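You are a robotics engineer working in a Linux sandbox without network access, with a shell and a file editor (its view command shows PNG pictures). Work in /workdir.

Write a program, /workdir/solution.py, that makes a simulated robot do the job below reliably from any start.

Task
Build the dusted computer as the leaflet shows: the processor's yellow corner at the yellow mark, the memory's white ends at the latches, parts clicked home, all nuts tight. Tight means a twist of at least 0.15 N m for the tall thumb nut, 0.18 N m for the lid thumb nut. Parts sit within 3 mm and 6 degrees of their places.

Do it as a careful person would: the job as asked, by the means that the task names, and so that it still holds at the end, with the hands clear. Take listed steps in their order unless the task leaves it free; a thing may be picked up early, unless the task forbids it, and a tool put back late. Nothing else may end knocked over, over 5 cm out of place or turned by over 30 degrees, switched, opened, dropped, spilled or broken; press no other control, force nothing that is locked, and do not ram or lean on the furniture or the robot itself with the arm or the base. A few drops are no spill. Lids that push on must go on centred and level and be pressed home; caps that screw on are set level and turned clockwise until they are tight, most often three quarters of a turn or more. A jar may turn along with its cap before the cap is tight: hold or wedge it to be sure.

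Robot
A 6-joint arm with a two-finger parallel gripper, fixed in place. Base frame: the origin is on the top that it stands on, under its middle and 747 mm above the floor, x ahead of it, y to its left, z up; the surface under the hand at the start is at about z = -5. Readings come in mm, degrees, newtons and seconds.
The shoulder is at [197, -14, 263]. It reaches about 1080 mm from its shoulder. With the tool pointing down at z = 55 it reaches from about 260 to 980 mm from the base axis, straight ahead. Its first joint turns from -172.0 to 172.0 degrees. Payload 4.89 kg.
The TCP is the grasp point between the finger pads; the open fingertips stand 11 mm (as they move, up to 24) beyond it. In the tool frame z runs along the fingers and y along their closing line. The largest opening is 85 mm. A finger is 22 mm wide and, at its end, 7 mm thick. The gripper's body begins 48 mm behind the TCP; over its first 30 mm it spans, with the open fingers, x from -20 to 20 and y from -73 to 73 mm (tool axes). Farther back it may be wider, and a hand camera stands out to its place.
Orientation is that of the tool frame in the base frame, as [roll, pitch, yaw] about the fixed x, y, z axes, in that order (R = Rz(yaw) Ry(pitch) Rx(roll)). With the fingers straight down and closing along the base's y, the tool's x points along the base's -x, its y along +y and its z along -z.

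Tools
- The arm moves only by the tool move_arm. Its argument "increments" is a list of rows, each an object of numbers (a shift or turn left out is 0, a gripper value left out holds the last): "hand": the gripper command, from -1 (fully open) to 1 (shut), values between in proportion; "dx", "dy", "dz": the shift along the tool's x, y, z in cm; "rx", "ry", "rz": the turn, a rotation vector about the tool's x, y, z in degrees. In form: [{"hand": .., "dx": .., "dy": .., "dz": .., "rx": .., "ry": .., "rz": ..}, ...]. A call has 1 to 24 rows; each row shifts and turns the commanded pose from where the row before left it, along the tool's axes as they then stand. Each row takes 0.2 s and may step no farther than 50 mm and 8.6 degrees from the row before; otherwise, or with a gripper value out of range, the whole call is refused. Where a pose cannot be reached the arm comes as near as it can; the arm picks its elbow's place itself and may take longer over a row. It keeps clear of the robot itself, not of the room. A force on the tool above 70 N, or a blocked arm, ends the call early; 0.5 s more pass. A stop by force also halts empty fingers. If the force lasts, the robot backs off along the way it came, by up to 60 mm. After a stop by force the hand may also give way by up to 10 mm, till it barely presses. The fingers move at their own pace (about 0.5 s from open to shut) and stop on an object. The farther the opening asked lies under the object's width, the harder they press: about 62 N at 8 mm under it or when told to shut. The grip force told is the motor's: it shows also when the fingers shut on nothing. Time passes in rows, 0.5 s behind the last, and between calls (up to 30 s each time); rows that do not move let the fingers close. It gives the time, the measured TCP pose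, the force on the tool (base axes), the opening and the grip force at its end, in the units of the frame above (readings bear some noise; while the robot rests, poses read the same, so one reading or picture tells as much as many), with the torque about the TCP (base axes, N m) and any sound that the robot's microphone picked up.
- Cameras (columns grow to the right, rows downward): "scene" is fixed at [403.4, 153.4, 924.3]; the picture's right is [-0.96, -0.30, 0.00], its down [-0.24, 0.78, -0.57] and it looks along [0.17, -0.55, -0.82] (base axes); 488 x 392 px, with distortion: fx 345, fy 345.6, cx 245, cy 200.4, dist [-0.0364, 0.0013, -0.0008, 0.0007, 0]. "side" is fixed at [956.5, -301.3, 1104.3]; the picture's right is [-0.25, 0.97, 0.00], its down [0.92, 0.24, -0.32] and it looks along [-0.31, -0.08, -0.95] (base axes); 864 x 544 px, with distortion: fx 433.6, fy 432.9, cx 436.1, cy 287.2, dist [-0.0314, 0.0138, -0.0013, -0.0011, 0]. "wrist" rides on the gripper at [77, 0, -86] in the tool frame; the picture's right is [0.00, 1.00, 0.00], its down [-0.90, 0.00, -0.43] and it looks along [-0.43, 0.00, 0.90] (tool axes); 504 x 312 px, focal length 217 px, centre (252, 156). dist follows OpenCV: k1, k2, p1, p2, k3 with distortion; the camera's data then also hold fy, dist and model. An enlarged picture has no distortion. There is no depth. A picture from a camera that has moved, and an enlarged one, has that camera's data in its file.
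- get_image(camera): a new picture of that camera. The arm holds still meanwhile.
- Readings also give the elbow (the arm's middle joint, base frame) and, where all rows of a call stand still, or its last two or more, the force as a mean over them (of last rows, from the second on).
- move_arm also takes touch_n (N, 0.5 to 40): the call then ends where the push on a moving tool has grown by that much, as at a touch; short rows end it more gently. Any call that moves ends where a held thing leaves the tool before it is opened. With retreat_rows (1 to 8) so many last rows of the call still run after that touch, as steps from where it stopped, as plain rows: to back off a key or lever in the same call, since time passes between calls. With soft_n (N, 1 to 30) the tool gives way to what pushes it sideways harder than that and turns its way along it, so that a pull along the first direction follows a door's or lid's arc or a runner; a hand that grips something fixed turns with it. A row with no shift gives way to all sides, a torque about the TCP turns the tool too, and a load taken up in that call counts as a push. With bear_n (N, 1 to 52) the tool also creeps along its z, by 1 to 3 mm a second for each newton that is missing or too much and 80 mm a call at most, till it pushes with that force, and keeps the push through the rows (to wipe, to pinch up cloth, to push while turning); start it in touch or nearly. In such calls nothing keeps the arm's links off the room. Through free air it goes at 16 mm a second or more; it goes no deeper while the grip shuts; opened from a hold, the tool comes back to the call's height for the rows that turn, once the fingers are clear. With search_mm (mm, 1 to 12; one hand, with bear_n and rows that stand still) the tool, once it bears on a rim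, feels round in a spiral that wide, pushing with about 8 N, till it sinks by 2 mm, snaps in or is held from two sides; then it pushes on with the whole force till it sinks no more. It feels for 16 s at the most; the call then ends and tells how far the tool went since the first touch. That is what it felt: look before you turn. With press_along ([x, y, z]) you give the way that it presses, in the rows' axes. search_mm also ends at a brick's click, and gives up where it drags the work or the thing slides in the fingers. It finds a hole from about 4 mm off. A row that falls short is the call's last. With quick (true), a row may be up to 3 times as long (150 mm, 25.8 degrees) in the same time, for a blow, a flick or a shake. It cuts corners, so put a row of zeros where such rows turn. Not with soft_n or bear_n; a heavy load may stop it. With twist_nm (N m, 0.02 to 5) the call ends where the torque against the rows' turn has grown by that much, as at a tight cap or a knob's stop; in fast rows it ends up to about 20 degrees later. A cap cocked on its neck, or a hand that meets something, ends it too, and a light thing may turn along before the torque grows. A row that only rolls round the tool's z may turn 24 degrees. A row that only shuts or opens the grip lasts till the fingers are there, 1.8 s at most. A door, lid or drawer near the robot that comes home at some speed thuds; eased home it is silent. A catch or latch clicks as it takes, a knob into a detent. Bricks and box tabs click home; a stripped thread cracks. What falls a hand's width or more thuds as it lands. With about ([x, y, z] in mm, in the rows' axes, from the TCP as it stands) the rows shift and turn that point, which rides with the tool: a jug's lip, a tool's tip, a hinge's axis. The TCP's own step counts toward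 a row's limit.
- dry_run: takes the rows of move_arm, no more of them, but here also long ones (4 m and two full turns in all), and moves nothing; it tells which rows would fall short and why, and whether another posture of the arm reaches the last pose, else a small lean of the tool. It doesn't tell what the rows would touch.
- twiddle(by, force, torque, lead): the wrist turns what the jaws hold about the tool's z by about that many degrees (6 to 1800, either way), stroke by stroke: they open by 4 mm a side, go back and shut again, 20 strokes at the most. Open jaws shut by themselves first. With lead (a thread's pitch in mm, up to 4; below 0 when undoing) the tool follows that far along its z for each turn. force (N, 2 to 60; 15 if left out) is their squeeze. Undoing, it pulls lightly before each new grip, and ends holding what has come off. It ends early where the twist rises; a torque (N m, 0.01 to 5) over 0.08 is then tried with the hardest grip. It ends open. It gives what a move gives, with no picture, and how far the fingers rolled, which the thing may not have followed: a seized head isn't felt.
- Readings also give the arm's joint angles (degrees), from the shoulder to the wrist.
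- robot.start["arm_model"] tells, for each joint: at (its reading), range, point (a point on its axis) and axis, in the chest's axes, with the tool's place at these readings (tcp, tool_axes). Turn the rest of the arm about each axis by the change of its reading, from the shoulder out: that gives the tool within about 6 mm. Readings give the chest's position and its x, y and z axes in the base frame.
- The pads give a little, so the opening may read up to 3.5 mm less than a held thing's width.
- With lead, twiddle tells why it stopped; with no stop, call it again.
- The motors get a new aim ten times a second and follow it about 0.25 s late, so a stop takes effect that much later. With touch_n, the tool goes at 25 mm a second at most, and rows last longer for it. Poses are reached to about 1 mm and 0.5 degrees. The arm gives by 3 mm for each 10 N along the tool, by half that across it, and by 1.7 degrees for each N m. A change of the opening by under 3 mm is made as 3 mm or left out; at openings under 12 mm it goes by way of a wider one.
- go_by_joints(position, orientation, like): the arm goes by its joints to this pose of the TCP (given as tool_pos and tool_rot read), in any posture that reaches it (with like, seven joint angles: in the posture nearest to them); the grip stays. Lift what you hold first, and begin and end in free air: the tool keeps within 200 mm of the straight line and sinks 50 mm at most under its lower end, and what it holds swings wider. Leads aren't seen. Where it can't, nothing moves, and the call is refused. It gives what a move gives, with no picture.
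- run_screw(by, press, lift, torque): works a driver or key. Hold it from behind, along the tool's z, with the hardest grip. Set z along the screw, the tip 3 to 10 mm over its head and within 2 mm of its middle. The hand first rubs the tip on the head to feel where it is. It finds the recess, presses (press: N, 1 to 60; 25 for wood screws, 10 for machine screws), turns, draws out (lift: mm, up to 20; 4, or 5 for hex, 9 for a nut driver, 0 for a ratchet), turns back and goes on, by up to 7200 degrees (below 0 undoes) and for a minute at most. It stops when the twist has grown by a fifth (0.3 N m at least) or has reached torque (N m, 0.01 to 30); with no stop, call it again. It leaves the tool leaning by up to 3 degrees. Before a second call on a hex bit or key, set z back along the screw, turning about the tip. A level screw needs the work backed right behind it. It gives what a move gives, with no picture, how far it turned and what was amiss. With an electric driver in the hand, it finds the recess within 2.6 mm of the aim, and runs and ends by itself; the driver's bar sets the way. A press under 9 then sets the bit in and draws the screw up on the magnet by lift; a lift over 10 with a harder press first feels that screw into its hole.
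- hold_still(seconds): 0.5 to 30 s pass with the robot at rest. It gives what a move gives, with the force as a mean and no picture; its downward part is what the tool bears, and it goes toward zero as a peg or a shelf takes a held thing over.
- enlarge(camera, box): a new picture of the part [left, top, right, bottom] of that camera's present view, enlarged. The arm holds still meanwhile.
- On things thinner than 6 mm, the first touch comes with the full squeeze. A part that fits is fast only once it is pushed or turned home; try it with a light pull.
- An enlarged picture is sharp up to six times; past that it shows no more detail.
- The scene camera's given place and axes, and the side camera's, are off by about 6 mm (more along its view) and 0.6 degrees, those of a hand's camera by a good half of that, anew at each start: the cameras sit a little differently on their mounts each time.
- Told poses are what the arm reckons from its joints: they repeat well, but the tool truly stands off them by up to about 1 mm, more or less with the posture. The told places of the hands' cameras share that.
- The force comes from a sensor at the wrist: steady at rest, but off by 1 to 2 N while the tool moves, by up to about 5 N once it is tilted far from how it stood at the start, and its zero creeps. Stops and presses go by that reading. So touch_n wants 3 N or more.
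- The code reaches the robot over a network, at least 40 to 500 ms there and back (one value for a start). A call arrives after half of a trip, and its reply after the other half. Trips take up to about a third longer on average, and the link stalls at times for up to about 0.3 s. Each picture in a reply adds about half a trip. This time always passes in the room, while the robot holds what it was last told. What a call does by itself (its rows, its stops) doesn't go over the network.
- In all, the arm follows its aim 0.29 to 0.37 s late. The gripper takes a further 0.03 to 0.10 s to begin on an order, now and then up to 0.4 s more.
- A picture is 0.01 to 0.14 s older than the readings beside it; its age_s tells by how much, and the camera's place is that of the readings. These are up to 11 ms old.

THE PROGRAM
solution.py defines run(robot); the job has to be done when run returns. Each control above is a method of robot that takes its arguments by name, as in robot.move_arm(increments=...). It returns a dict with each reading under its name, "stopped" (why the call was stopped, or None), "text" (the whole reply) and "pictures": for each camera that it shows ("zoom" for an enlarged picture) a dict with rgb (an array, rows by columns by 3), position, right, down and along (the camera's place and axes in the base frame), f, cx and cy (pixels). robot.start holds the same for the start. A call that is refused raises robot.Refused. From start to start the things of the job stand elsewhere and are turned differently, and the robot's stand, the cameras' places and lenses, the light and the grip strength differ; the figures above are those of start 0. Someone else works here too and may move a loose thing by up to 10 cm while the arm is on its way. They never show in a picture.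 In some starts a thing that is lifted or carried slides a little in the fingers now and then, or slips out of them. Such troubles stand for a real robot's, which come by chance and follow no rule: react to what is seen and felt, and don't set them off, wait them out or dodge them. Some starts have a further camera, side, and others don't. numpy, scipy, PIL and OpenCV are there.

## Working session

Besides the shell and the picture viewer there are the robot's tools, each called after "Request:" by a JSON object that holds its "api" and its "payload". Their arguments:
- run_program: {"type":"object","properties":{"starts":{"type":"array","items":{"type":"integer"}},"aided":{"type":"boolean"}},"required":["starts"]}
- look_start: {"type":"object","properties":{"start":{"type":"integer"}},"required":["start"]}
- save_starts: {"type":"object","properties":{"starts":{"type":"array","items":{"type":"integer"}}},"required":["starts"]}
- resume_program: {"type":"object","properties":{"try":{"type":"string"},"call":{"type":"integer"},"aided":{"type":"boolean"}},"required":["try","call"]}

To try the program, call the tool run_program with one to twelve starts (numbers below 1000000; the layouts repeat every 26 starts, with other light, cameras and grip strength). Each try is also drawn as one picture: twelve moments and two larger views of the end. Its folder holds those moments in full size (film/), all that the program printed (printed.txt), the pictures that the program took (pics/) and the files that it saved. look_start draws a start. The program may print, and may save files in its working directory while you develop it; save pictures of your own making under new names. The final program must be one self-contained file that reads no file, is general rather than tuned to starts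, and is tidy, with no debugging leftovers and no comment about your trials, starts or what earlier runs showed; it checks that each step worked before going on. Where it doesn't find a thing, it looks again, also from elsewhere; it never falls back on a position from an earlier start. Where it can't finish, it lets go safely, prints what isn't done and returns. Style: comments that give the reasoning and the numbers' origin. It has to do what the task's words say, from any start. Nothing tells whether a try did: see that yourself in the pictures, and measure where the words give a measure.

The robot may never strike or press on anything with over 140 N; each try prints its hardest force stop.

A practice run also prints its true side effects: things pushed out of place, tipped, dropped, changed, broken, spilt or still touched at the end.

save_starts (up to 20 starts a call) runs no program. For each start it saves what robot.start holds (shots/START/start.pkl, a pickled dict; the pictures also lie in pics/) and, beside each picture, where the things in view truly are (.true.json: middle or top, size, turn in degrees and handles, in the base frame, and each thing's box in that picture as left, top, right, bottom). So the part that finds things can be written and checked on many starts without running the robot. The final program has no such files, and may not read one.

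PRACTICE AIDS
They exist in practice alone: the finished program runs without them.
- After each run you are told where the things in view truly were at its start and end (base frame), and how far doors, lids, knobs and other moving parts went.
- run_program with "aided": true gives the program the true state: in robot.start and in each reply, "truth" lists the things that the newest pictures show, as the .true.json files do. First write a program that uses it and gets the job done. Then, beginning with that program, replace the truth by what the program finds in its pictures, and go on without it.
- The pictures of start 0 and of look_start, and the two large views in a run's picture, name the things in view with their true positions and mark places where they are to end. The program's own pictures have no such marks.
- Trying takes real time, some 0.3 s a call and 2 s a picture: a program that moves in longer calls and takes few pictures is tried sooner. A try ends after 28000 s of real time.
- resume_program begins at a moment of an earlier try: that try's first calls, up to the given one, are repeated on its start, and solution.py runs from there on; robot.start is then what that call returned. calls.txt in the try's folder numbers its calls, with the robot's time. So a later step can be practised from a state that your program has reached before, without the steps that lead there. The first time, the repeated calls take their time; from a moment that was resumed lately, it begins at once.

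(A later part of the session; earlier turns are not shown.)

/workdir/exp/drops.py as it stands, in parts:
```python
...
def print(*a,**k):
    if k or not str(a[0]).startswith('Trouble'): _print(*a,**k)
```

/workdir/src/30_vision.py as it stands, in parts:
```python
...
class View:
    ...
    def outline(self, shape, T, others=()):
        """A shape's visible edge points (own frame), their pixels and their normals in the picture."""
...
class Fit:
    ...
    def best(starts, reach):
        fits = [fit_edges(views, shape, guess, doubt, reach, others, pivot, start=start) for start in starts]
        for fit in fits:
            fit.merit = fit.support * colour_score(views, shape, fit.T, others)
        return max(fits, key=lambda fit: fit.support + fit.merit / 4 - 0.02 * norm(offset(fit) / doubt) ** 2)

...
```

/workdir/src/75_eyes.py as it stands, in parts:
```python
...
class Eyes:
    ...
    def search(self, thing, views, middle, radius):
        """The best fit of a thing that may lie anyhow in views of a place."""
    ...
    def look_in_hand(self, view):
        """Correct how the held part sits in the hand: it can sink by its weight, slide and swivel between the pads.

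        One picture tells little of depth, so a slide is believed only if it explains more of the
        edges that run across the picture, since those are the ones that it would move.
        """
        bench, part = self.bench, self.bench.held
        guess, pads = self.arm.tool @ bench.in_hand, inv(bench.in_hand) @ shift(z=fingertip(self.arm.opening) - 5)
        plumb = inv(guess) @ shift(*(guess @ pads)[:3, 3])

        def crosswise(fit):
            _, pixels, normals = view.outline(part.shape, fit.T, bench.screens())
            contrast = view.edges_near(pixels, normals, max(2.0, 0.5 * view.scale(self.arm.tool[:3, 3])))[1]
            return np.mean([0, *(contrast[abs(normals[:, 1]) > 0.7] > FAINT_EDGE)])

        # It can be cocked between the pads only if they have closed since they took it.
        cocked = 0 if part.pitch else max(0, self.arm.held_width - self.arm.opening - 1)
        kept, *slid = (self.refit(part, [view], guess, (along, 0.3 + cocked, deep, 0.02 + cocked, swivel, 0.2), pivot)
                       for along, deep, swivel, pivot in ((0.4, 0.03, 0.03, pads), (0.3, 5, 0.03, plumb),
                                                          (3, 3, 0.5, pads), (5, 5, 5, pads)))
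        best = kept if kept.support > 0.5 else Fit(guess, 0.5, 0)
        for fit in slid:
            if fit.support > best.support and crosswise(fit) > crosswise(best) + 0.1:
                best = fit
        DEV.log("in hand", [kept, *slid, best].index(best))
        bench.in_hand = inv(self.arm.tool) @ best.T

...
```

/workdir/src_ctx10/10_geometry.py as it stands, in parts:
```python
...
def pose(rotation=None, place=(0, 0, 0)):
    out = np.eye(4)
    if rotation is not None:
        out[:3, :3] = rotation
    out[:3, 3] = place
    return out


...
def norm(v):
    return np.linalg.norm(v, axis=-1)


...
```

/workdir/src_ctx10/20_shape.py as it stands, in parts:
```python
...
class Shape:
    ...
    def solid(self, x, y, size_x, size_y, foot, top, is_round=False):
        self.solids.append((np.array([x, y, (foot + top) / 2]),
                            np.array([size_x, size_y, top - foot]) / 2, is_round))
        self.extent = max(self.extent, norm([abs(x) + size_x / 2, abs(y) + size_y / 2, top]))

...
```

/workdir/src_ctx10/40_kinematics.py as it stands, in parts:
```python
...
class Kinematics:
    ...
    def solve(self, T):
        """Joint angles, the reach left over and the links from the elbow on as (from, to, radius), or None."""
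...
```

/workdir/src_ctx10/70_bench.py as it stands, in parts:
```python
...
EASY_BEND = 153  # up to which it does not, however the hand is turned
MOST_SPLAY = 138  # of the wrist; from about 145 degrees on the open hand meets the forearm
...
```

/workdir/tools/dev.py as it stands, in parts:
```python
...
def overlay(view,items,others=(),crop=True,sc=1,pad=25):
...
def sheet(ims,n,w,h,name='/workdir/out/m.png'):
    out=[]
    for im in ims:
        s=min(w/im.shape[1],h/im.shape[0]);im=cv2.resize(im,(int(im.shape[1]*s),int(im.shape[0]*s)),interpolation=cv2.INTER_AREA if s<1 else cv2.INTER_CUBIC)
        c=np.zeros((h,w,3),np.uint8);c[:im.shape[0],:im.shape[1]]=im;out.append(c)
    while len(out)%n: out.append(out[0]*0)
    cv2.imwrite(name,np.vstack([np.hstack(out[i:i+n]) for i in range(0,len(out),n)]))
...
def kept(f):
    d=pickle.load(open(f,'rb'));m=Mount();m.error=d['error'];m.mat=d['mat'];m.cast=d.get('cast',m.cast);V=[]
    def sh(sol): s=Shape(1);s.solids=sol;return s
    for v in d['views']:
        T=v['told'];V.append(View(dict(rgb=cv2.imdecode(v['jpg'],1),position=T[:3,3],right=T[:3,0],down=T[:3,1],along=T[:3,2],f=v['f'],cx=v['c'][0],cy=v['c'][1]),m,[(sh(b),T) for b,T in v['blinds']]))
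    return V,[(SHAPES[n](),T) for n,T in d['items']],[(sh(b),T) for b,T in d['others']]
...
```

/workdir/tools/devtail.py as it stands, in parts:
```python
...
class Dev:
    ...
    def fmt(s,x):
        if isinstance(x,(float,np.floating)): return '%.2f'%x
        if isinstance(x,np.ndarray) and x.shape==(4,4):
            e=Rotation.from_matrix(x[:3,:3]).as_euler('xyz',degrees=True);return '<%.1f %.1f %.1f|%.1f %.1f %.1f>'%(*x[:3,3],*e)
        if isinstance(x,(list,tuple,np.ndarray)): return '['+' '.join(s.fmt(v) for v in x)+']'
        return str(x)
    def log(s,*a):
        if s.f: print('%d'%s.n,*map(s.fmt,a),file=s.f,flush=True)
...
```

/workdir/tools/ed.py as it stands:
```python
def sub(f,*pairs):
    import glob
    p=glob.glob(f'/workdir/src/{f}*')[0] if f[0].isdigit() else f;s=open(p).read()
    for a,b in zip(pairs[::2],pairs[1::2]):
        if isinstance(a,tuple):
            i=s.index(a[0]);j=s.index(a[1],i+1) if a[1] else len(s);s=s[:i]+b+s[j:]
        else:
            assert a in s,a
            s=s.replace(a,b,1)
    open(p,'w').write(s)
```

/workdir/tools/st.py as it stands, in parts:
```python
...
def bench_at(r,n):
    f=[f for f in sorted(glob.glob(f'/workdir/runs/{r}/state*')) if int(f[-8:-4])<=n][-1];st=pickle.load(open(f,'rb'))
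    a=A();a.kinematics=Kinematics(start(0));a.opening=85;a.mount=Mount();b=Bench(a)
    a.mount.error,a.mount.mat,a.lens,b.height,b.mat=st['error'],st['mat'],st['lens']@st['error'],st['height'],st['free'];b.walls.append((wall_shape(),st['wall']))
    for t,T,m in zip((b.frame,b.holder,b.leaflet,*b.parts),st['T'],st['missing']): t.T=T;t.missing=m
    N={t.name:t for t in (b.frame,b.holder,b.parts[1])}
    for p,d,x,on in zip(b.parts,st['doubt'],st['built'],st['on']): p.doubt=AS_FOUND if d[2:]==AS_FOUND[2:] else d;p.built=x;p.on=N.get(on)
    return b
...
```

```bash
cd /workdir && cat src/70_bench.py
```

```text
# ------------------------------------------------------------------- bench

TRAVEL_MARGIN = 20  # mm that the arm keeps from everything on its way
UNSEEN_HEIGHT = 40  # of a loose part, which someone may have put anywhere
MOST_BEND = 157.5  # of the elbow; beyond it the wrist meets the shoulder
EASY_BEND = 153  # up to which it does not, however the hand is turned
MOST_SPLAY = 138  # of the wrist; from about 145 degrees on the open hand meets the forearm
LEAST_GAP = 0.3  # between the fingers and what lies beside a part
NO_WAY = (np.inf, None, None)
EASY_REACH = (340, 900)  # from the first joint


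def first(entry):
    return entry[0]


def leaning_cost(tool):
    return angle_between(tool[:3, 2], -Z) ** 2 / 60


class Bench:
    """Where things are, and how the arm gets about among them."""

    def __init__(self, arm):
        self.arm = arm
        self.frame = Thing("frame", frame_shape())
        self.holder = Thing("holder", holder_shape())
        self.parts = kit(self.frame, self.holder)
        self.lid = next(part for part in self.parts if part.name == "lid")
        self.leaflet = Thing("leaflet", leaflet_shape(), bulk=leaflet_bulk())
        self.walls = [(stand_shape(), UPRIGHT)]  # these have their margins built in
        self.height = -5.0  # of the mat, as the task tells it, till it has been measured
        self.mat = None  # its pose and half its size
        self.held, self.in_hand = None, None
        self.mishaps = []  # tool poses at which a step has failed

    def standing(self, without):
        things = (self.frame, self.holder, self.leaflet, *self.parts)
        return [t for t in things if not t.missing and t is not self.held and t not in without]

    def obstacles(self, *without):
        """The shapes and poses of what is in the arm's way."""
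        return [(t.bulk, t.T) for t in self.standing(without)]

    def screens(self, *without):
        """The same for what is in the camera's way, which the lid's pane is not."""
        return [(t.shape if t.shape.solids else t.bulk, t.T) for t in self.standing(without)]

    def load(self, thing):
        """A thing and all that it carries."""
        return [thing, *(t for part in self.parts if part.on is thing for t in self.load(part))]

    def move(self, thing, T):
        """Note a new pose for a thing, and for all that it carries."""
        for part in self.load(thing)[1:]:
            part.T = T @ inv(thing.T) @ part.T
        thing.T, thing.missing = T, False

    def carrier(self, part):
        """The frame or the holder if a part lies on it, else None."""
        for base in (self.frame, self.holder):
            if (abs(apply(inv(base.T), part.middle)) < base.corners()[-1])[:2].all():
                return base
        return None

    def clearance(self, tool, opening, obstacles, load=None, floor=0):
        """The least gap between the robot, with a load's points (tool frame), and the table or the obstacles."""
        solution = self.arm.kinematics.solve(tool)
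        if solution is None or solution[1] < 3 or solution[0][3] > MOST_BEND or solution[0][5] > MOST_SPLAY:
            return -np.inf
        balls = hand_balls(round(opening))
        if load is not None:
            balls = np.vstack([balls, np.c_[load, np.zeros(len(load))]])
        # The links are known less well than the hand, so they count as 10 mm thicker.
        links = [np.c_[np.linspace(a, b, 2 + int(norm(b - a) / 40)), np.full(2 + int(norm(b - a) / 40), radius + 10)]
                 for a, b, radius in solution[2]]
        balls = np.vstack([np.c_[apply(tool, balls[:, :3]), balls[:, 3]], *links])
        # The hand must be able to open wherever it is, or the arm would swerve to keep clear of the robot.
        wide = np.vstack([balls, np.c_[apply(tool, hand_balls(OPEN)[::3, :3]), hand_balls(OPEN)[::3, 3]]])
        if any((wall.distance(apply(inv(T), wide[:, :3])) < wide[:, 3]).any() for wall, T in self.walls):
            return -np.inf
        gaps = balls[:, 2] - self.height - floor
        for shape, T in obstacles:
            local = apply(inv(T), balls[:, :3])
            if (norm(local) - balls[:, 3]).min() < shape.extent + 2 * TRAVEL_MARGIN:
                gaps = np.minimum(gaps, shape.distance(local))
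        return (gaps - balls[:, 3]).min()

    def is_free(self, tool, margin=TRAVEL_MARGIN):
        load = apply(self.in_hand, self.held.shape.points[::3]) if self.held else None
        return self.clearance(tool, self.arm.opening, self.obstacles(), load, UNSEEN_HEIGHT) > margin

    def free_above(self, tool):
        """The nearest free pose above a pose; at the end of its reach the arm has to draw in as it rises."""
        inward = unit((self.arm.kinematics.root - tool[:3, 3]) * (1, 1, 0))
        tools = (shift(*rise * way) @ tool for way in (Z, Z + inward / 2) for rise in range(0, 350, 10))
        return next((T for T in tools if self.is_free(T, TRAVEL_MARGIN + 5)), tool)

    def route(self, start, goal):
        """Rows from one free pose to another: straight in the joints, with the arm raised as need be."""
        kinematics = self.arm.kinematics
        ends = [kinematics.solve(T) for T in (start, goal)]
        if None in ends:
            return None
        begin, end = ends[0][0], ends[1][0]
        # The wrist makes up for the shoulder and the elbow, so that the tool keeps its lean.
        raisings = [-np.array([0, shoulder, 0, elbow, shoulder + elbow, 0, 0])
                    for shoulder, elbow in ((0, 0), (8, 0), (0, 14), (16, 0), (26, 0), (0, 30), (40, 0))]
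        for up, down in sorted(itertools.product(raisings, repeat=2), key=lambda pair: -np.sum(pair)):
            rows = []
            for a, b in itertools.pairwise((begin, begin + up, end + down, end)):
                for count in itertools.count(int(abs(b - a).max() / ROW_DEGREES + 0.999)):
                    leg = [kinematics.tool_at(joints) for joints in np.linspace(a, b, count + 1)]
                    if all(np.less(apart(*pair), (ROW_MM, ROW_DEGREES)).all() for pair in itertools.pairwise(leg)):
                        break
                rows += leg[1:]
            if all(self.is_free(T) for T in rows):
                return rows
        return None

    def travel(self, goal):
        """Up into free air, across, and down to a pose."""
        start, end = self.free_above(self.arm.aim), self.free_above(goal)
        rows = self.route(start, end)
        if rows is None:
            raise Blocked("there is no free way for the arm")
        rows = [self.arm.aim, *straight(self.arm.aim, start, 25), *rows]
        if not (self.arm.follow(rows[1:]) and self.arm.follow(straight(end, goal, 10), touch_n=6)):
            reached = np.argmin([sum(apart(self.arm.tool, T)) for T in rows])
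            self.arm.line(rows[max(reached - 1, 0)])
            raise Blocked("the arm was stopped on its way")

    def effort(self, tool, start=None):
        """The largest turn of a joint on the way to a pose."""
        here, there = map(self.arm.kinematics.solve, (self.arm.tool if start is None else start, tool))
        return abs(here[0] - there[0]).max() if here and there else np.inf

    def awkwardness(self, part, tool, opening):
        """What speaks against having the hand at a part with a tool pose: infinite if it cannot get there."""
        obstacles, tightness, strain = self.obstacles(part), 0, 0
        for rise in (2.5, 9, 25, 60):
            gap = self.clearance(shift(z=rise) @ tool, opening, obstacles)
            if gap < LEAST_GAP:
                return np.inf
            joints, spare, _ = self.arm.kinematics.solve(shift(z=rise) @ tool)
            tightness += 1.5 * max(0, min(rise, 8) - gap) ** 1.5 + 50 * (gap < 1.5)
            near_limit = max(0, 20 - spare, 3 * (joints[3] - 150), 100 * (joints[5] + 2.5 - MOST_SPLAY))
            strain = max(strain, near_limit + max(0, abs(joints[6]) - 150) / 2)
        mishaps = sum(np.less(apart(tool, mishap), (15, 20)).all() for mishap in self.mishaps)
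        return tightness + strain + leaning_cost(tool) + 40 * mishaps

    def picks(self, part, choice, T, rest=UPRIGHT):
        """Six grips, turned differently, for taking a part from a pose to a rest, as (cost, grip), best first."""
        def least_cost(grip):
            return grip.cost + leaning_cost(T @ grip.T) + leaning_cost(rest @ grip.T)

        picks = []
        for grip in sorted(choice, key=least_cost):
            alike = [pick for pick in picks if apart(grip.coming, pick[1].coming)[1] < 4]
            if least_cost(grip) < min(map(first, alike + picks[5:]), default=np.inf) - 2:
                cost = grip.cost + self.awkwardness(part, T @ grip.coming, grip.opening) + leaning_cost(rest @ grip.T)
                if cost < min(map(first, alike), default=np.inf):
                    picks = sorted([(cost, grip), *(pick for pick in picks if pick not in alike)], key=first)[:6]
        return [(cost - leaning_cost(rest @ grip.T), grip) for cost, grip in picks]

    def ways(self, part, T, picks, seats):
        """All (cost, grip, seat) for taking a part from a pose to one of some seats."""
        ways = [(cost + self.awkwardness(part, seat.pose @ grip.T, grip.opening)
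                 + self.effort(seat.pose @ grip.T, T @ grip.coming) / 20, grip, seat)
                for (cost, grip), seat in itertools.product(picks, seats)]
        return [way for way in ways if way[0] < np.inf]

    def direct_way(self, part, T):
        """The best way to build a part in from a pose, or NO_WAY."""
        if T[2, 2] < 0.8:
            return NO_WAY
        return min(self.ways(part, T, self.picks(part, part.grips, T), part.seats), key=first, default=NO_WAY)

    def inland(self, points):
        """How far each point is inside the mat's rim."""
        T, half = self.mat
        return (half - abs(apply(inv(T), points)[:, :2])).min(1)

    def room(self, part, points):
        """How far each point is from other things and from the mat's rim."""
        gaps = [shape.distance(apply(inv(T), points)) for shape, T in self.obstacles(part) + self.walls]
        return np.min([self.inland(points), *gaps], axis=0)

    def stretch(self, points):
        """How far points are out of easy reach."""
        distance = norm((points - self.arm.kinematics.root)[..., :2])
        return abs(distance - np.clip(distance, *EASY_REACH))

    def free_spots(self, part, near):
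        """Places on the mat in easy reach, roomy ones near a point first."""
        spots = lattice(*[np.arange(-600, 600, 20)] * 2, (0,)) + (*self.frame.T[:2, 3], self.height)
        spots = spots[self.stretch(spots) == 0]
        room, chosen = self.room(part, spots), []
        for k in np.argsort(norm(spots - near) / 15 - np.minimum(room, 75)):
            if room[k] > 25 and len(chosen) < 12 and all(norm(spots[k] - spot) > 50 for spot in chosen):
                chosen.append(spots[k])
        return chosen

    def ways_down(self, part, T, picks, rest):
        """Ways to put a part down in a rest, roughly the best first."""
        if part.berth is not None and rest is UPRIGHT:
            yield from sorted(self.ways(part, T, picks, [part.berth, part.berth.turned(180)]), key=first)
        elif picks:
            spots = self.free_spots(part, T[:3, 3])
            for some in (spots[:2], spots[2:6], spots[6:]):
                poses = [flat(*spot, heading) @ rest for spot in some for heading in range(0, 360, 30)]
                seats = [Seat(None, P, 0) for P in poses if self.room(part, apply(P, part.shape.points[::9])).min() > 8]
                yield from sorted(self.ways(part, T, picks, seats), key=first)

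    def way_round(self, part, T, may_shift=True, cramped=False):
        """The best way to put a part down in a handier rest, or else a handier place, or NO_WAY."""
        for rest in part.rests[:part.rank(T) + may_shift]:
            depth = part.berth.depth if part.berth is not None and rest is UPRIGHT else 0
            picks, tried = self.picks(part, part.fetching_grips(T, rest, depth, cramped), T, rest), set()
            for cost, grip, seat in self.ways_down(part, T, picks, rest):
                if seat not in tried and len(tried) < 40:
                    tried.add(seat)
                    if (tips_over(rest) or self.direct_way(part, seat.pose) is not NO_WAY
                            or self.way_round(part, seat.pose, False) is not NO_WAY):
                        return cost, grip, seat
        return NO_WAY

    def way(self, part, T):
        """The best next step with a part from a pose: to build it in, or else to put it down better."""
        way = self.direct_way(part, T)
        return self.way_round(part, T) if way is NO_WAY else way

    def touches(self, part):
        """Tool poses that put the shut fingertips on top of a part, as (cost, point touched, tool)."""
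        points, normals = part.shape.skin(300)
        top, touches, tried = normals @ part.T[2, :3] > 0.7, [], []
        for point, normal in zip(points[top], normals[top]):
            brink = part.shape.distance(point + 7 * np.cross(normal, [X, -X, Y, -Y, Z, -Z])).max()
            point = apply(part.T, point)
            if brink < 4 and all(norm(point - other) > part.shape.extent / 4 for other in tried):
                tried.append(point)
                turns = [(bearing(self.frame.T[:3, 0]) + heading, 0) for heading in range(0, 360, 45)]
                turns += [(bearing(point - self.arm.kinematics.root), lean) for lean in (20, 40, 55)]
                tools = [flat(*point, heading) @ turn(X, 180) @ turn(Y, lean)
                         @ shift(x=HALF_PAD * (lean > 0), z=-fingertip(0)) for heading, lean in turns]
                touches += [(5 * brink + self.awkwardness(part, tool, 0), point, tool) for tool in tools
                            if self.clearance(shift(z=8) @ tool, 0, [(part.shape, part.T)]) > 1]
        return [touch for touch in touches if touch[0] < np.inf]

    def way_out(self, part):
        """How to draw a part that cannot be gripped to a roomier or nearer place: a tool pose on it, and a shift."""
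        obstacles, points, pulls = self.obstacles(part), apply(part.T, part.shape.points), []

        def gap(pull):
            return min(shape.distance(apply(inv(T), points + pull)).min() for shape, T in obstacles)

        least_gap = np.clip(gap(0), -2, 0) - 1.5  # since a fit may be sunk a little into what it lies on
        for heading in range(0, 360, 30):
            for length in range(10, 250, 10):
                pull = length * (self.frame.T @ turn(Z, heading))[:3, 0]
                if gap(pull) < least_gap or self.inland([part.middle + pull]) < min(10, self.inland([part.middle])):
                    break
                if length % 30 == 0:
                    next_cost = min(self.way(part, shift(*pull) @ part.lie)[0], 400)
                    pulls.append((next_cost + self.stretch(part.middle + pull) - min(gap(pull), 40) + length / 2, pull))
        DEV.log("pulls", sorted((round(c), *np.round(self.frame.T[:3, :2].T @ p)) for c, p in pulls)[:6])
        touches = self.touches(part)
        for _, pull in sorted(pulls, key=first):
            # A part follows straight if it is drawn by a point ahead of its middle.
            ahead = part.middle + part.shape.extent / 3 * unit(pull)
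            for _, _, tool in sorted(touches, key=lambda touch: touch[0] + norm(touch[1] - ahead) / 2)[:40]:
                path = straight(tool, shift(*pull) @ tool, 10)
                if all(self.clearance(shift(z=2) @ T, 0, obstacles) > 1 for T in path):
                    return tool, pull
        raise Trouble("the hand cannot get at it")
```

```bash
cd /workdir && cat tools/build.py | head -120; sed -n '/def stand_shape/,/^def /p' src/50_things.py
```

```text
"build.py [final] [state.pkl] [extra.py]"
import sys,glob,re,base64,zlib
s='\n\n\n'.join(open(f).read().strip('\n') for f in sorted(glob.glob('/workdir/src/*.py')))+'\n'
if 'final' in sys.argv:
    s=s.replace('DEV.restore(self) or ','')
    s=''.join(l for l in s.splitlines(True) if not l.lstrip().startswith('DEV.'))
    assert 'DEV' not in s
else:
    st=[a for a in sys.argv if a.endswith('.pkl')]
    for a in sys.argv[1:]:
        if a.endswith('.py'): s+='\n'+open(a).read()
    s+='\nSTATE=%r\n'%(base64.b64encode(zlib.compress(open(st[0],'rb').read())) if st else None)+open('/workdir/tools/devtail.py').read()
compile(s,'solution.py','exec');open('/workdir/solution.py','w').write(s);print(len(s.splitlines()),'lines')
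def stand_shape():
    """The robot's own plate, mast and first joint, and the unseen room behind them, in the base frame."""
    s = Shape(1)
    s.solid(20, -48, 295, 370, -20, 112)
    s.solid(-80, -175, 40, 40, 0, 1200, True)
    s.solid(60, 0, 140, 140, 0, 340, True)
    s.solid(-140 - 200, 0, 400, 800, -100, 2000)
    return s


def processor_shape():
```

```bash
cd /workdir && cat tools/devtail.py; cat > /tmp/a.py <<'E'
exec(open('/workdir/tools/st.py').read())
b=bench_at('044_start202',700)
K=b.arm.kinematics
print(K.root,K.upper_arm,K.forearm,K.sideways,K.wrist,K.hand,K.low,K.high)
def P(x,y,z,r,p,w): return pose(Rotation.from_euler('xyz',[r,p,w],degrees=True).as_matrix(),[x,y,z])
F=b.frame.T
g=P(0,20.4,31.3,180,-70,-90)
for name,T in (('648',F@P(82.3,272.1,61.6,-179.9,39.8,50.2)),('712',F@P(-239.9,373.5,6.4,0.2,0,-2.9)@g),('816',F@P(-301.1,355.9,-.1,-.2,-.1,-3)@g)):
    s=K.solve(T);print(name,fmt(T),s[0].round(1))
    for a,c,r in s[2]: print('    ',a.round(),c.round(),r)
E
python3 /tmp/a.py
```

```text
import pickle, time, traceback, base64, zlib
np.set_printoptions(suppress=True, precision=2, linewidth=250, legacy='1.25')
class Dev:
    NAMES={'frame':'computer frame','holder':'parts holder','tall nut':'tall thumb nut','fan':'cooling fan','drive':'solid state drive','lid':'window lid','lid nut':'lid thumb nut'}
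    def __init__(s): s.f=None;s.n=0;s.k=0;s.truth={};s.t0=time.time();s.t=0;s.bench=None
    def wrap(s,robot):
        s.f=open('log.txt','w');s.rng=np.random.default_rng(int(abs(robot.start['tool_pos'][0])*1000+time.time()))
        class R:
            start=robot.start;Refused=robot.Refused
            def __getattr__(_,name):
                def f(**kw):
                    s.n+=1;drop=name=='move_arm' and s.sabotage(kw)
                    r=getattr(robot,name)(**kw)
                    if drop: s.log('DROP',r['text'].split('\n')[-1][:40]);s.n+=1;r=robot.move_arm(increments=[{'hand':1}])
                    s.take(r);return r
                return f
        s.take(robot.start);return R()
    drops={};fuse=None;holding=None;span=(3,32)
    def sabotage(s,kw):
        b=s.bench;held=b and b.held
        if held is not s.holding:
            s.holding=held;s.fuse=None
            if held and min(s.drops.get(held.name,0),0.35 if held.rest is not UPRIGHT else 0.6 if held.name[-3:] in('nut','ick') else 1)>s.rng.random(): s.fuse=int(s.rng.integers(*s.span));s.drops[held.name]-=1
        rows=kw['increments']
        if s.fuse is None or 'bear_n' in kw or 'hand' in rows[0]: return False
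        if s.fuse>=len(rows): s.fuse-=len(rows);return False
        rows[s.fuse]['hand']=max(-1,1-2*(b.arm.opening+14)/85);kw['increments']=rows[:s.fuse+3];s.fuse=None
        return True
    def take(s,r):
        D={}
        for t in r.get('truth') or []: D.setdefault(t['name'],[]).append(t)
        s.truth.update(D)
    def fmt(s,x):
        if isinstance(x,(float,np.floating)): return '%.2f'%x
        if isinstance(x,np.ndarray) and x.shape==(4,4):
            e=Rotation.from_matrix(x[:3,:3]).as_euler('xyz',degrees=True);return '<%.1f %.1f %.1f|%.1f %.1f %.1f>'%(*x[:3,3],*e)
        if isinstance(x,(list,tuple,np.ndarray)): return '['+' '.join(s.fmt(v) for v in x)+']'
        return str(x)
    def log(s,*a):
        if s.f: print('%d'%s.n,*map(s.fmt,a),file=s.f,flush=True)
    def call(s,arm,control,kw):
        r=arm.reply;o={k:v for k,v in kw.items() if k not in('increments','press_along')}
        known=('time','tool_pos','tool_rot','ft_force','ft_torque','grip_width','grasp_force','joint angles','elbow','chest','joints allow','mean force')
        extra=[l for l in r['text'].split('\n') if l and not l.startswith(known)]
        b=s.bench;rel=inv(b.frame.T)@arm.tool@(b.in_hand if b.held else np.eye(4)) if b and b.frame.T is not None else arm.tool
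        s.log('  .',control[:5],len(kw.get('increments',())),*['%s=%s'%(k,s.fmt(v)) for k,v in o.items()],'t%d'%r['time'],rel,'F',(np.round(b.frame.T[:3,:3].T@r['ft_force'],1) if b and b.frame.T is not None else r['ft_force']),'w',r['grip_width'],r['grasp_force'],*extra)
    def keep(s,name,views,items=(),others=()):
        if not views: return
        pickle.dump(dict(views=[dict(jpg=cv2.imencode('.jpg',v.rgb,[1,96,cv2.IMWRITE_JPEG_SAMPLING_FACTOR,0x111111])[1],told=v.told,f=v.focal,c=v.centre,blinds=[(b.solids,T) for b,T in v.blinds]) for v in views],error=views[0].mount.error,mat=views[0].mount.mat,cast=views[0].mount.cast,items=[(t.name,T) for t,T in items],others=[(b.solids,T) for b,T in others]),open('v%04d_%s.pkl'%(s.n,name.replace(' ','')),'wb'))
    def seen(s,what,thing,fit,*a):
        e=''
        L=s.truth.get(s.NAMES.get(thing.name,thing.name))
        if L and fit.T is not None:
            m=apply(fit.T,(0,0,L[0]['size'][2]/2));t=min(L,key=lambda t:norm(m-t['centre']));e='err '+s.fmt(m-t['centre'])
        s.log(what,thing.name,fit.T,'sup',fit.support,fit.count,'merit',fit.merit,e,*a)
    def mark(s,label,builder):
        b=s.bench;a=b.arm
        st=dict(wall=b.walls[-1][1],missing=[t.missing for t in (b.frame,b.holder,b.leaflet,*b.parts)],doubt=[p.doubt for p in b.parts],n=s.n,error=a.mount.error,mat=a.mount.mat,cast=a.mount.cast,lens=a.told_lens,height=b.height,T=[t.T for t in (b.frame,b.holder,b.leaflet,*b.parts)],built=[p.built for p in b.parts],on=[p.on and p.on.name for p in b.parts],free=getattr(b,'mat',None))
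        pickle.dump(st,open('state%04d.pkl'%s.n,'wb'));s.log('=====',label,'real %d'%(time.time()-s.t0))
    def restore(s,builder):
        s.bench=b=builder.bench;a=b.arm
        if not STATE: return False
        st=pickle.loads(zlib.decompress(base64.b64decode(STATE)));s.n+=st['n'];a.mount.cast=st.get('cast',a.mount.cast)
        a.mount.error,a.mount.mat,a.told_lens,b.height,b.mat=st['error'],st['mat'],st['lens'],st['height'],st['free'];b.walls.append((wall_shape(),st['wall']))
        for t,T in zip((b.frame,b.holder,b.leaflet,*b.parts),st['T']): t.T=T;t.missing=T is None
        for t,m in zip((b.frame,b.holder,b.leaflet,*b.parts),st.get('missing',())): t.missing=m
        for p,d in zip(b.parts,st.get('doubt',())): p.doubt=AS_FOUND if d[2:]==AS_FOUND[2:] else d
        for p,x in zip(b.parts,st['built']): p.built=x
        N={t.name:t for t in (b.frame,b.holder,b.parts[1])}
        for k,p in enumerate(b.parts): p.on=N.get(st['on'][k]) if 'on' in st else p.seat.base if p.built else b.holder if p.berth else None
        return True
DEV=Dev()
_run=run
def run(robot):
    try: _run(DEV.wrap(robot))
    except Exception: DEV.log(traceback.format_exc());print(traceback.format_exc()[-700:])
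    DEV.log('end real',time.time()-DEV.t0)
[ 60.    0.  263.2] 425.05949925413853 391.91979270725636 134.08315000000002 100.03078000000005 242.0670900000001 [-170.  -95.    0.    2.  -66. -170. -175.] [170. 112.   0. 164. 273. 170. 175.]
648 <445.6 -8.0 56.4|-179.9 39.8 143.3> [-11.2  49.7   0.  155.  241.6 106.1  20.2]
     [404.  69. 538.] [404.  69. 538.] 75
     [378. -63. 538.] [217. -31. 182.] 45
     [214. -46. 182.] [243. 101. 182.] 42
     [231. 103. 173.] [322.  85. 242.] 42
     [314.  91. 254.] [368.  50. 173.] 42
712 <341.3 -335.2 32.6|180.0 -69.8 0.2> [-104.1   46.5    0.   145.1  157.9   24.5   53.7]
     [ 115. -332.  556.] [ 115. -332.  556.] 75
     [ -15. -299.  556.] [   4. -223.  172.] 45
     [ -10. -219.  172.] [ 134. -255.  172.] 42
     [ 137. -243.  180.] [ 114. -336.  116.] 42
     [ 100. -336.  121.] [ 199. -336.   85.] 42
816 <361.9 -395.4 25.9|-179.7 -70.2 -0.2> [-98.8  49.8   0.  135.6 162.   21.6  65.2]
     [ 143. -341.  538.] [ 143. -341.  538.] 75
     [  10. -321.  538.] [  16. -284.  148.] 45
     [   1. -282.  148.] [ 148. -305.  148.] 42
     [ 150. -291.  153.] [ 134. -396.  108.] 42
     [ 120. -396.  113.] [ 219. -396.   77.] 42
```

```bash
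cd /workdir && python3 - <<'E'
L=open('/workdir/runs/044_start200/log.txt').read().split('\n')
I=[i for i,l in enumerate(L) if 'TROUBLE power' in l]
for l in L[I[0]-16:I[-1]+22]:
    if '. move' in l and 'touch' not in l and ' 1 t' not in l or 'check' in l: continue
    print(l[:190])
E
ls runs/044_start200 | grep seat | tr '\n' ' '
```

```text
724   . move_ 6 touch_n=5 t833 <322.6 -82.1 24.8|179.8 45.0 -148.0> F [-2.40 1.60 0.40] w 59.20 0.00
726   . move_ 1 t834 <322.2 -82.1 25.0|-179.7 45.1 -147.6> F [-1.40 1.10 4.30] w 48.00 61.80
727   . move_ 1 t835 <353.4 -62.6 6.4|90.0 -0.2 -57.8> F [-2.50 1.60 -0.30] w 48.00 61.70
728   . move_ 5 touch_n=8 t837 <353.2 -62.9 30.9|90.0 -0.2 -57.8> F [-2.20 1.70 -0.40] w 48.00 61.80
736 refit power module <500.5 -178.0 62.3|-0.2 0.1 119.9> sup 0.71 222 merit 0.71 err [0.43 -0.04 -0.67] by [0.21 0.15 0.01 0.00 0.01 -0.08]
736 refit power module <500.8 -178.0 61.2|-0.2 0.0 119.9> sup 0.72 226 merit 0.72 err [0.77 -0.02 -1.82] by [0.55 -0.03 -1.01 0.01 -0.04 0.05]
736 refit power module <500.9 -178.0 61.6|-0.5 0.1 119.9> sup 0.74 239 merit 0.74 err [0.76 -0.05 -1.45] by [-0.20 0.32 0.77 0.00 0.35 -0.09]
736 refit power module <505.0 -175.3 60.0|-7.7 0.1 119.9> sup 0.96 160 merit 0.96 err [2.91 1.51 -3.18] by [-0.80 0.03 4.13 0.00 7.55 -0.11]
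736 in hand 3
736 TROUBLE power module something lies where it was to be put down
736 ===== power module real 1114
775 ===== stock real 1159
783 refit power module <500.2 -177.4 62.5|0.0 0.0 120.2> sup 0.99 160 merit 0.99 err [2.25 1.57 -3.53] by [0.01 -0.02 0.00 0.00 -0.00 -0.05]
783 refit power module <500.2 -177.4 62.3|0.0 -0.0 120.2> sup 0.99 160 merit 0.99 err [2.26 1.58 -3.70] by [0.01 0.02 -0.17 -0.00 0.00 0.05]
783 refit power module <500.2 -177.4 62.3|0.1 0.0 120.2> sup 0.99 160 merit 0.99 err [2.26 1.57 -3.74] by [-0.11 -0.01 0.18 0.00 -0.03 -0.06]
783 refit power module <500.2 -177.4 62.3|0.1 0.0 120.2> sup 0.99 160 merit 0.99 err [2.26 1.57 -3.75] by [-0.11 -0.01 0.18 0.00 -0.04 -0.06]
783 in hand 0
783 TROUBLE power module something lies where it was to be put down
783 ===== power module real 1169
822 ===== stock real 1212
830 refit power module <400.2 -177.5 62.7|0.0 -0.1 149.9> sup 0.96 160 merit 0.96 err [1.20 2.51 -3.35] by [-0.02 0.04 -0.00 0.00 0.01 -0.00]
830 refit power module <400.2 -177.5 62.7|0.0 -0.1 149.9> sup 0.97 160 merit 0.97 err [1.20 2.51 -3.35] by [0.03 -0.04 -0.01 0.01 -0.01 0.00]
830 refit power module <400.2 -177.5 62.8|-0.1 -0.1 149.9> sup 0.96 160 merit 0.96 err [1.20 2.52 -3.19] by [0.05 0.04 -0.11 0.00 0.13 -0.02]
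830 refit power module <400.2 -177.4 62.8|-0.1 -0.1 149.9> sup 0.96 160 merit 0.96 err [1.20 2.52 -3.19] by [0.05 0.04 -0.11 0.00 0.14 -0.02]
830 in hand 0
831   . move_ 24 touch_n=4 t915 <343.5 -86.9 -2.5|0.1 -0.0 -27.7> F [0.20 0.30 0.10] w 48.00 61.90 stopped in row 20: the force on the tool changed by as much as was asked; the commanded pos
832   . move_ 1 t916 <352.8 -69.4 38.3|-179.8 -37.2 -118.0> F [-0.10 0.10 -0.40] w 59.60 0.00
832 TROUBLE power module the power module was not where it should be
832 ===== power module real 1231
833   . move_ 7 touch_n=12 t919 <352.9 -69.6 87.9|-179.8 -37.2 -118.0> F [-0.10 -0.00 -0.80] w 59.60 0.00
834   . move_ 1 t920 <352.9 -69.6 87.8|-179.8 -37.2 -118.0> F [-0.10 -0.00 -0.80] w 85.20 0.10
873 ===== stock real 1263
873 round 8 <397.7 -181.9 -7.3|0.6 -0.0 -30.1> 0.79 0.79
873 locate power module <397.6 -181.9 -7.5|-0.2 0.1 -30.0> sup 0.81 1969 merit 0.81 err [-0.34 0.13 -0.46]
873 way 9.50 <-0.0 0.0 42.5|180.0 0.0 90.0> <22.0 -75.0 18.0|0.0 0.0 180.0>
v0136_seat.pkl v0144_seat.pkl v0183_seat.pkl v0191_seat.pkl v0226_seat.pkl v0255_seat.pkl v0263_seat.pkl v0339_seat.pkl v0373_seat.pkl v0381_seat.pkl v0543_seat.pkl v0551_seat.pkl v0586_seat.pkl v0594_seat.pkl v0628_seat.pkl v0636_seat.pkl v0685_seat.pkl v0693_seat.pkl v0736_seat.pkl v0783_seat.pkl v0830_seat.pkl v0893_seat.pkl v0901_seat.pkl v0937_seat.pkl v0942_seat.pkl v0971_seat.pkl v0977_seat.pkl v1020_seat.pkl v1028_seat.pkl v1085_seat.pkl v1093_seat.pkl 
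```

```bash
cd /workdir && cat > /tmp/a.py <<'E'
exec(open('/workdir/tools/st.py').read())
ims=[]
for f in ('044_start200/v0736_seat','044_start202/v0710_seat','044_start200/v0893_seat'):
    V,I,O=kept(f'/workdir/runs/{f}.pkl')
    v=V[0];px=v.outline(*I[0])[1];lo=np.maximum(px.min(0)-25,0).astype(int);hi=(px.max(0)+25).astype(int)
    ims+=[overlay(v,I[:1]),v.rgb[lo[1]:hi[1],lo[0]:hi[0],::-1]]
sheet(ims,2,700,400)
E
python3 /tmp/a.py
```

```text
(no output)
```

View /workdir/out/m.png

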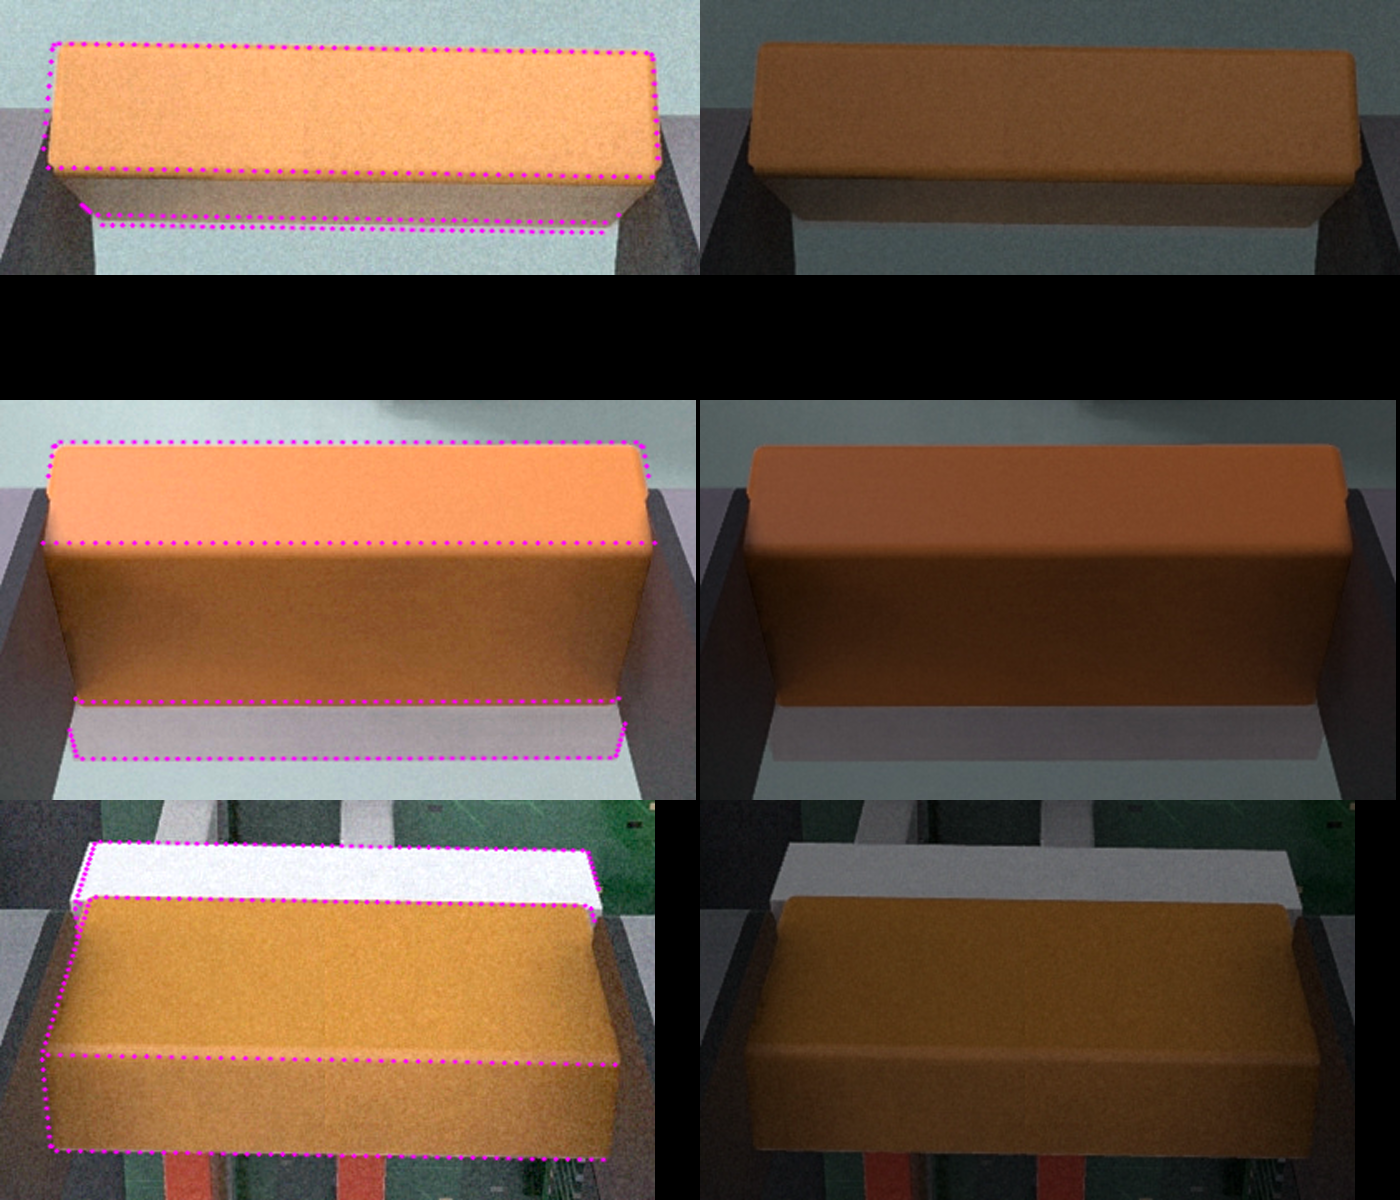

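```bash
cd /workdir && cat > /tmp/a.py <<'E'
import glob,re,numpy as np
for f in sorted(glob.glob('/workdir/runs/0[34]*/log.txt')):
    if int(f.split('/')[3][:3])<37: continue
    L=open(f).read().split('\n')
    for i,l in enumerate(L):
        m=re.match(r'(\d+) in hand ([123])',l)
        if m:
            R=[]
            for x in L[i-4:i]:
                g=re.search(r'refit (.*?) <.*sup ([\d.]+) (\d+) merit [\d.]+ (?:err \[(.*?)\])? ?by \[(.*?)\]',x)
                R.append((g[1],float(g[2]),int(g[3]),np.linalg.norm([float(a) for a in (g[4] or '0').split()]),g[5]))
            k=int(m[2]);r=R[k][1]*R[k][2]/max(1,R[0][1]*R[0][2])
            if r<1.35: print(f.split('/')[3],m[1],R[0][0],k,'kept %.2f %d e%.1f'%R[0][1:4],'new %.2f %d e%.1f'%R[k][1:4],'ratio %.2f'%r)
E
python3 /tmp/a.py
```

```text
037_start130 640 memory stick 2 kept 0.90 71 e0.9 new 0.93 72 e1.4 ratio 1.05
037_start130 687 memory stick 1 kept 0.79 61 e0.6 new 0.89 71 e0.8 ratio 1.31
037_start130 949 lid 1 kept 0.81 336 e1.6 new 0.88 339 e1.7 ratio 1.10
037_start131 1078 network card 2 kept 0.96 78 e1.5 new 0.97 78 e2.0 ratio 1.01
037_start131 1147 power module 2 kept 0.69 246 e1.5 new 0.81 221 e3.1 ratio 1.05
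037_start132 664 network card 2 kept 0.89 63 e0.6 new 1.00 63 e2.3 ratio 1.12
037_start132 672 network card 1 kept 0.97 63 e2.2 new 1.00 63 e1.2 ratio 1.03
037_start132 821 lid 1 kept 0.53 376 e0.8 new 0.59 370 e0.4 ratio 1.10
037_start132 827 lid 1 kept 0.59 370 e0.6 new 0.70 373 e1.2 ratio 1.20
037_start144 346 processor 3 kept 0.70 322 e1.3 new 0.81 321 e1.7 ratio 1.15
037_start144 1041 lid 2 kept 0.81 336 e1.3 new 0.87 337 e1.4 ratio 1.08
037_start145 1002 lid 3 kept 0.76 334 e2.2 new 0.84 332 e7.4 ratio 1.10
037_start145 1388 lid 1 kept 0.57 321 e0.7 new 0.73 309 e0.4 ratio 1.23
037_start145 1394 lid 2 kept 0.79 310 e0.4 new 0.79 307 e0.9 ratio 0.99
040_start134 816 memory stick 1 kept 0.83 54 e0.8 new 0.94 54 e2.1 ratio 1.13
040_start134 824 memory stick 1 kept 0.85 54 e1.5 new 0.91 55 e1.6 ratio 1.09
040_start139 825 network card 1 kept 0.95 63 e1.0 new 1.00 63 e0.4 ratio 1.05
040_start139 869 power module 1 kept 0.70 211 e1.7 new 0.81 219 e2.9 ratio 1.20
040_start141 575 memory stick 1 kept 0.84 55 e0.9 new 0.95 55 e1.5 ratio 1.13
040_start141 710 power module 3 kept 0.51 221 e0.9 new 0.82 164 e3.6 ratio 1.19
041_start150 858 lid 2 kept 0.78 398 e0.8 new 0.81 397 e3.5 ratio 1.04
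041_start154 299 tall nut 3 kept 0.80 181 e0.7 new 0.93 182 e1.9 ratio 1.17
041_start154 739 power module 1 kept 0.62 237 e1.7 new 0.70 241 e1.0 ratio 1.15
041_start157 992 network card 1 kept 0.90 63 e0.7 new 1.00 63 e0.4 ratio 1.11
041_start160 765 memory stick 1 kept 0.84 86 e1.2 new 0.91 86 e0.8 ratio 1.08
041_start160 813 memory stick 2 kept 0.92 85 e1.0 new 0.93 86 e0.7 ratio 1.02
041_start160 907 power module 1 kept 0.63 230 e1.0 new 0.72 225 e5.1 ratio 1.12
041_start182 128 processor 1 kept 0.86 327 e0.7 new 0.87 337 e0.8 ratio 1.04
041_start182 630 memory stick 1 kept 0.69 74 e2.1 new 0.71 75 e2.2 ratio 1.04
044_start200 685 network card 1 kept 0.95 62 e0.7 new 1.00 62 e0.9 ratio 1.05
044_start200 736 power module 3 kept 0.71 222 e0.8 new 0.96 160 e4.6 ratio 0.97
```

```bash
cd /workdir && sed -i 's/if r<1.35: print/if r>=1.35 or R[0][3]>2.2: print/; s/<37: continue/<31: continue/' /tmp/a.py && sed -i 's/^                R.append((g\[1\]/                if g: R.append((g[1]/; s/^            k=int(m\[2\]);/            if len(R)<3: continue\n            k=min(int(m[2]),len(R)-1);/' /tmp/a.py && python3 /tmp/a.py
```

```text
032_start114 366 heat sink 1 kept 0.52 358 e3.1 new 0.91 345 e0.8 ratio 1.69
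032_start114 1726 memory stick 1 kept 0.68 59 e2.8 new 0.93 57 e1.0 ratio 1.32
032_start120 339 heat sink 1 kept 0.46 366 e5.8 new 0.93 339 e1.2 ratio 1.87
032_start126 567 memory stick 1 kept 0.57 54 e2.2 new 0.91 53 e1.1 ratio 1.57
032_start127 394 heat sink 1 kept 0.54 343 e4.7 new 0.76 360 e0.3 ratio 1.48
032_start127 970 power module 2 kept 0.56 234 e1.1 new 0.86 269 e0.9 ratio 1.77
032_start129 611 fan 2 kept 0.30 394 e2.8 new 0.43 402 e5.8 ratio 1.46
032_start129 682 memory stick 1 kept 0.50 54 e2.1 new 0.77 53 e0.7 ratio 1.51
036_start114 824 lid 1 kept 0.14 327 e5.4 new 0.82 381 e5.0 ratio 6.82
036_start114 982 lid 1 kept 0.14 368 e7.5 new 0.85 429 e0.9 ratio 7.08
036_start117 1065 memory stick 1 kept 0.58 43 e4.7 new 0.93 40 e5.9 ratio 1.49
036_start117 1163 memory stick 1 kept 0.71 41 e5.3 new 0.82 39 e4.0 ratio 1.10
036_start117 1180 memory stick 2 kept 0.54 39 e4.5 new 0.84 37 e13.9 ratio 1.48
036_start117 1191 memory stick 2 kept 0.34 35 e20.2 new 0.48 27 e28.4 ratio 1.09
036_start117 1352 power module 2 kept 0.48 296 e0.3 new 0.72 306 e2.9 ratio 1.55
036_start117 1537 power module 1 kept 0.11 270 e3.3 new 0.84 272 e1.0 ratio 7.69
036_start117 1697 lid 1 kept 0.63 342 e3.3 new 0.75 341 e0.7 ratio 1.19
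036_start120 796 memory stick 1 kept 0.73 55 e3.3 new 0.91 55 e1.2 ratio 1.25
036_start123 916 drive 1 kept 0.68 78 e4.6 new 0.83 77 e0.3 ratio 1.20
036_start129 625 fan 2 kept 0.30 394 e2.6 new 0.43 399 e4.2 ratio 1.45
037_start130 833 power module 2 kept 0.31 239 e3.7 new 0.88 222 e5.3 ratio 2.64
037_start145 1002 lid 3 kept 0.76 334 e2.2 new 0.84 332 e7.4 ratio 1.10
038_start130 1177 lid nut 1 kept 0.19 159 e2.2 new 0.77 164 e1.0 ratio 4.18
041_start154 401 tall nut 3 kept 0.47 184 e1.2 new 0.99 180 e0.5 ratio 2.06
041_start157 347 processor 1 kept 0.59 343 e2.2 new 0.88 331 e1.4 ratio 1.44
041_start157 897 memory stick 1 kept 0.42 50 e9.2 new 0.60 50 e10.2 ratio 1.43
041_start157 946 memory stick 1 kept 0.55 51 e10.8 new 0.98 51 e0.7 ratio 1.78
041_start182 761 power module 3 kept 0.62 239 e0.7 new 0.88 296 e3.4 ratio 1.76
```

```bash
cd /workdir && python3 - <<'E'
exec(open('/workdir/tools/ed.py').read())
sub('75','''            if fit.support > best.support and crosswise(fit) > crosswise(best) + 0.1:
''','''            hides_edges = fit.count < 0.85 * best.count  # which raises the support without explaining more
            if fit.support > best.support and crosswise(fit) > crosswise(best) + 0.1 and not hides_edges:
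''')
sub('50','''    s.solid(20, -48, 295, 370, -20, 112)
''','''    s.solid(20, -48, 310, 385, -20, 125)
''')
sub('70','''            near_limit = max(0, 20 - spare, 3 * (joints[3] - 150), 100 * (joints[5] + 2.5 - MOST_SPLAY))
''','''            folded = 3 * (joints[3] - 150) + 30 * (joints[3] > EASY_BEND)
            near_limit = max(0, 20 - spare, folded, 100 * (joints[5] + 2.5 - MOST_SPLAY))
''')
E
cat tools/feas.py; (OMP_NUM_THREADS=1 timeout 560 python3 tools/feas.py $(seq 0 12) > out/f0.txt 2>&1 & OMP_NUM_THREADS=1 timeout 560 python3 tools/feas.py $(seq 13 25) > out/f1.txt 2>&1; wait); cat out/f0.txt out/f1.txt | cut -c1-260
```

```text
exec(open('/workdir/tools/dev.py').read())
N={'frame':'computer frame','holder':'parts holder','tall nut':'tall thumb nut','fan':'cooling fan','drive':'solid state drive','lid':'window lid','lid nut':'lid thumb nut'}
class A: pass
def world(i):
    a=A();a.kinematics=Kinematics(start(0));a.opening=85
    b=Bench(a);parts=b.parts;T=truth(i)
    for t in (b.frame,b.holder,b.leaflet,*parts):
        L=T.get(N.get(t.name,t.name))
        if getattr(t,'berth',None) is not None: t.T=None if b.holder.T is None else t.berth.pose
        elif L: t.T=true_pose(L.pop())
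        t.missing=t.T is None
    b.height=b.frame.T[2,3]-.5
    c,s,h=cv2.minAreaRect(np.float32(np.vstack([apply(t.T,t.corners(5))[:,:2] for t in (b.frame,b.holder,b.leaflet,*parts) if t.T is not None])));b.mat=flat(*c,0,h),np.array(s)/2
    return b
if __name__=='__main__':
  for i in map(int,sys.argv[1:]):
    b=world(i);o=[];t0=time.time()
    for p in b.parts:
        if p.T is not None:
            L=[]
            for _ in range(4):
                w=b.direct_way(p,p.lie)
                if w is not NO_WAY: L.append('%.0f'%w[0]);break
                w=b.way_round(p,p.lie)
                if w is NO_WAY: L.append('NONE');break
                L.append('%.0f(%d:%.0f>%.0f)'%(w[0],w[1].cost,*[angle_between((T@w[1].T)[:3,2],-Z) for T in(p.T,w[2].pose)]));p.T=w[2].pose
            if L[0]=='NONE' or len(L)>2 or int(L[0].split('(')[0])>(120 if p.name in('tall nut','power module') else 60) or len(L)>1 and p.name not in('tall nut','power module'): o.append(p.name.split()[0]+' '+' '.join(L))
        p.T=p.seat.pose;p.built=True;p.missing=False
    print(i,'%.0fs'%(time.time()-t0),'; '.join(o),flush=True)
0 6s memory 74; lid 62
1 6s memory 74; power 1(0:0>0) 94(18:35>55) 9; lid 146
2 7s heat 24(4:20>20) 4; memory 74; lid 116
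3 7s heat 12(0:15>15) 1; memory 74; power 146(9:20>70) 9
4 7s memory 81; lid 63; lid 4(0:10>10) 4
5 5s memory 76
6 7s memory 74; power 73(16:40>40) 89(17:45>45) 10
7 7s heat 124(40:45>45) 3; memory 78; lid 70
8 4s 
9 6s memory 74; lid 8(0:10>10) 3
10 6s memory 76; lid 9(0:15>15) 5
11 6s heat 22(0:20>20) 3; memory 77
12 5s memory 74
13 10s heat 9(0:15>15) 3; tall 1(0:2>2) 89(0:13>65) 3; memory 78; power 1(0:0>0) 100(12:25>65) 10
14 5s heat 87; memory 74; lid 73
15 7s heat 39(4:30>30) 1
16 5s memory 74
17 7s heat 50(4:30>30) 4; lid 43(0:35>35) 2
18 5s 
19 5s 
20 6s tall 270(0:53>25) 2; memory 78
21 5s memory 76
22 6s memory 74
23 5s memory 78
24 4s 
25 7s fan 125(52:40>40) 3; memory 76; lid 9(0:15>15) 4
```

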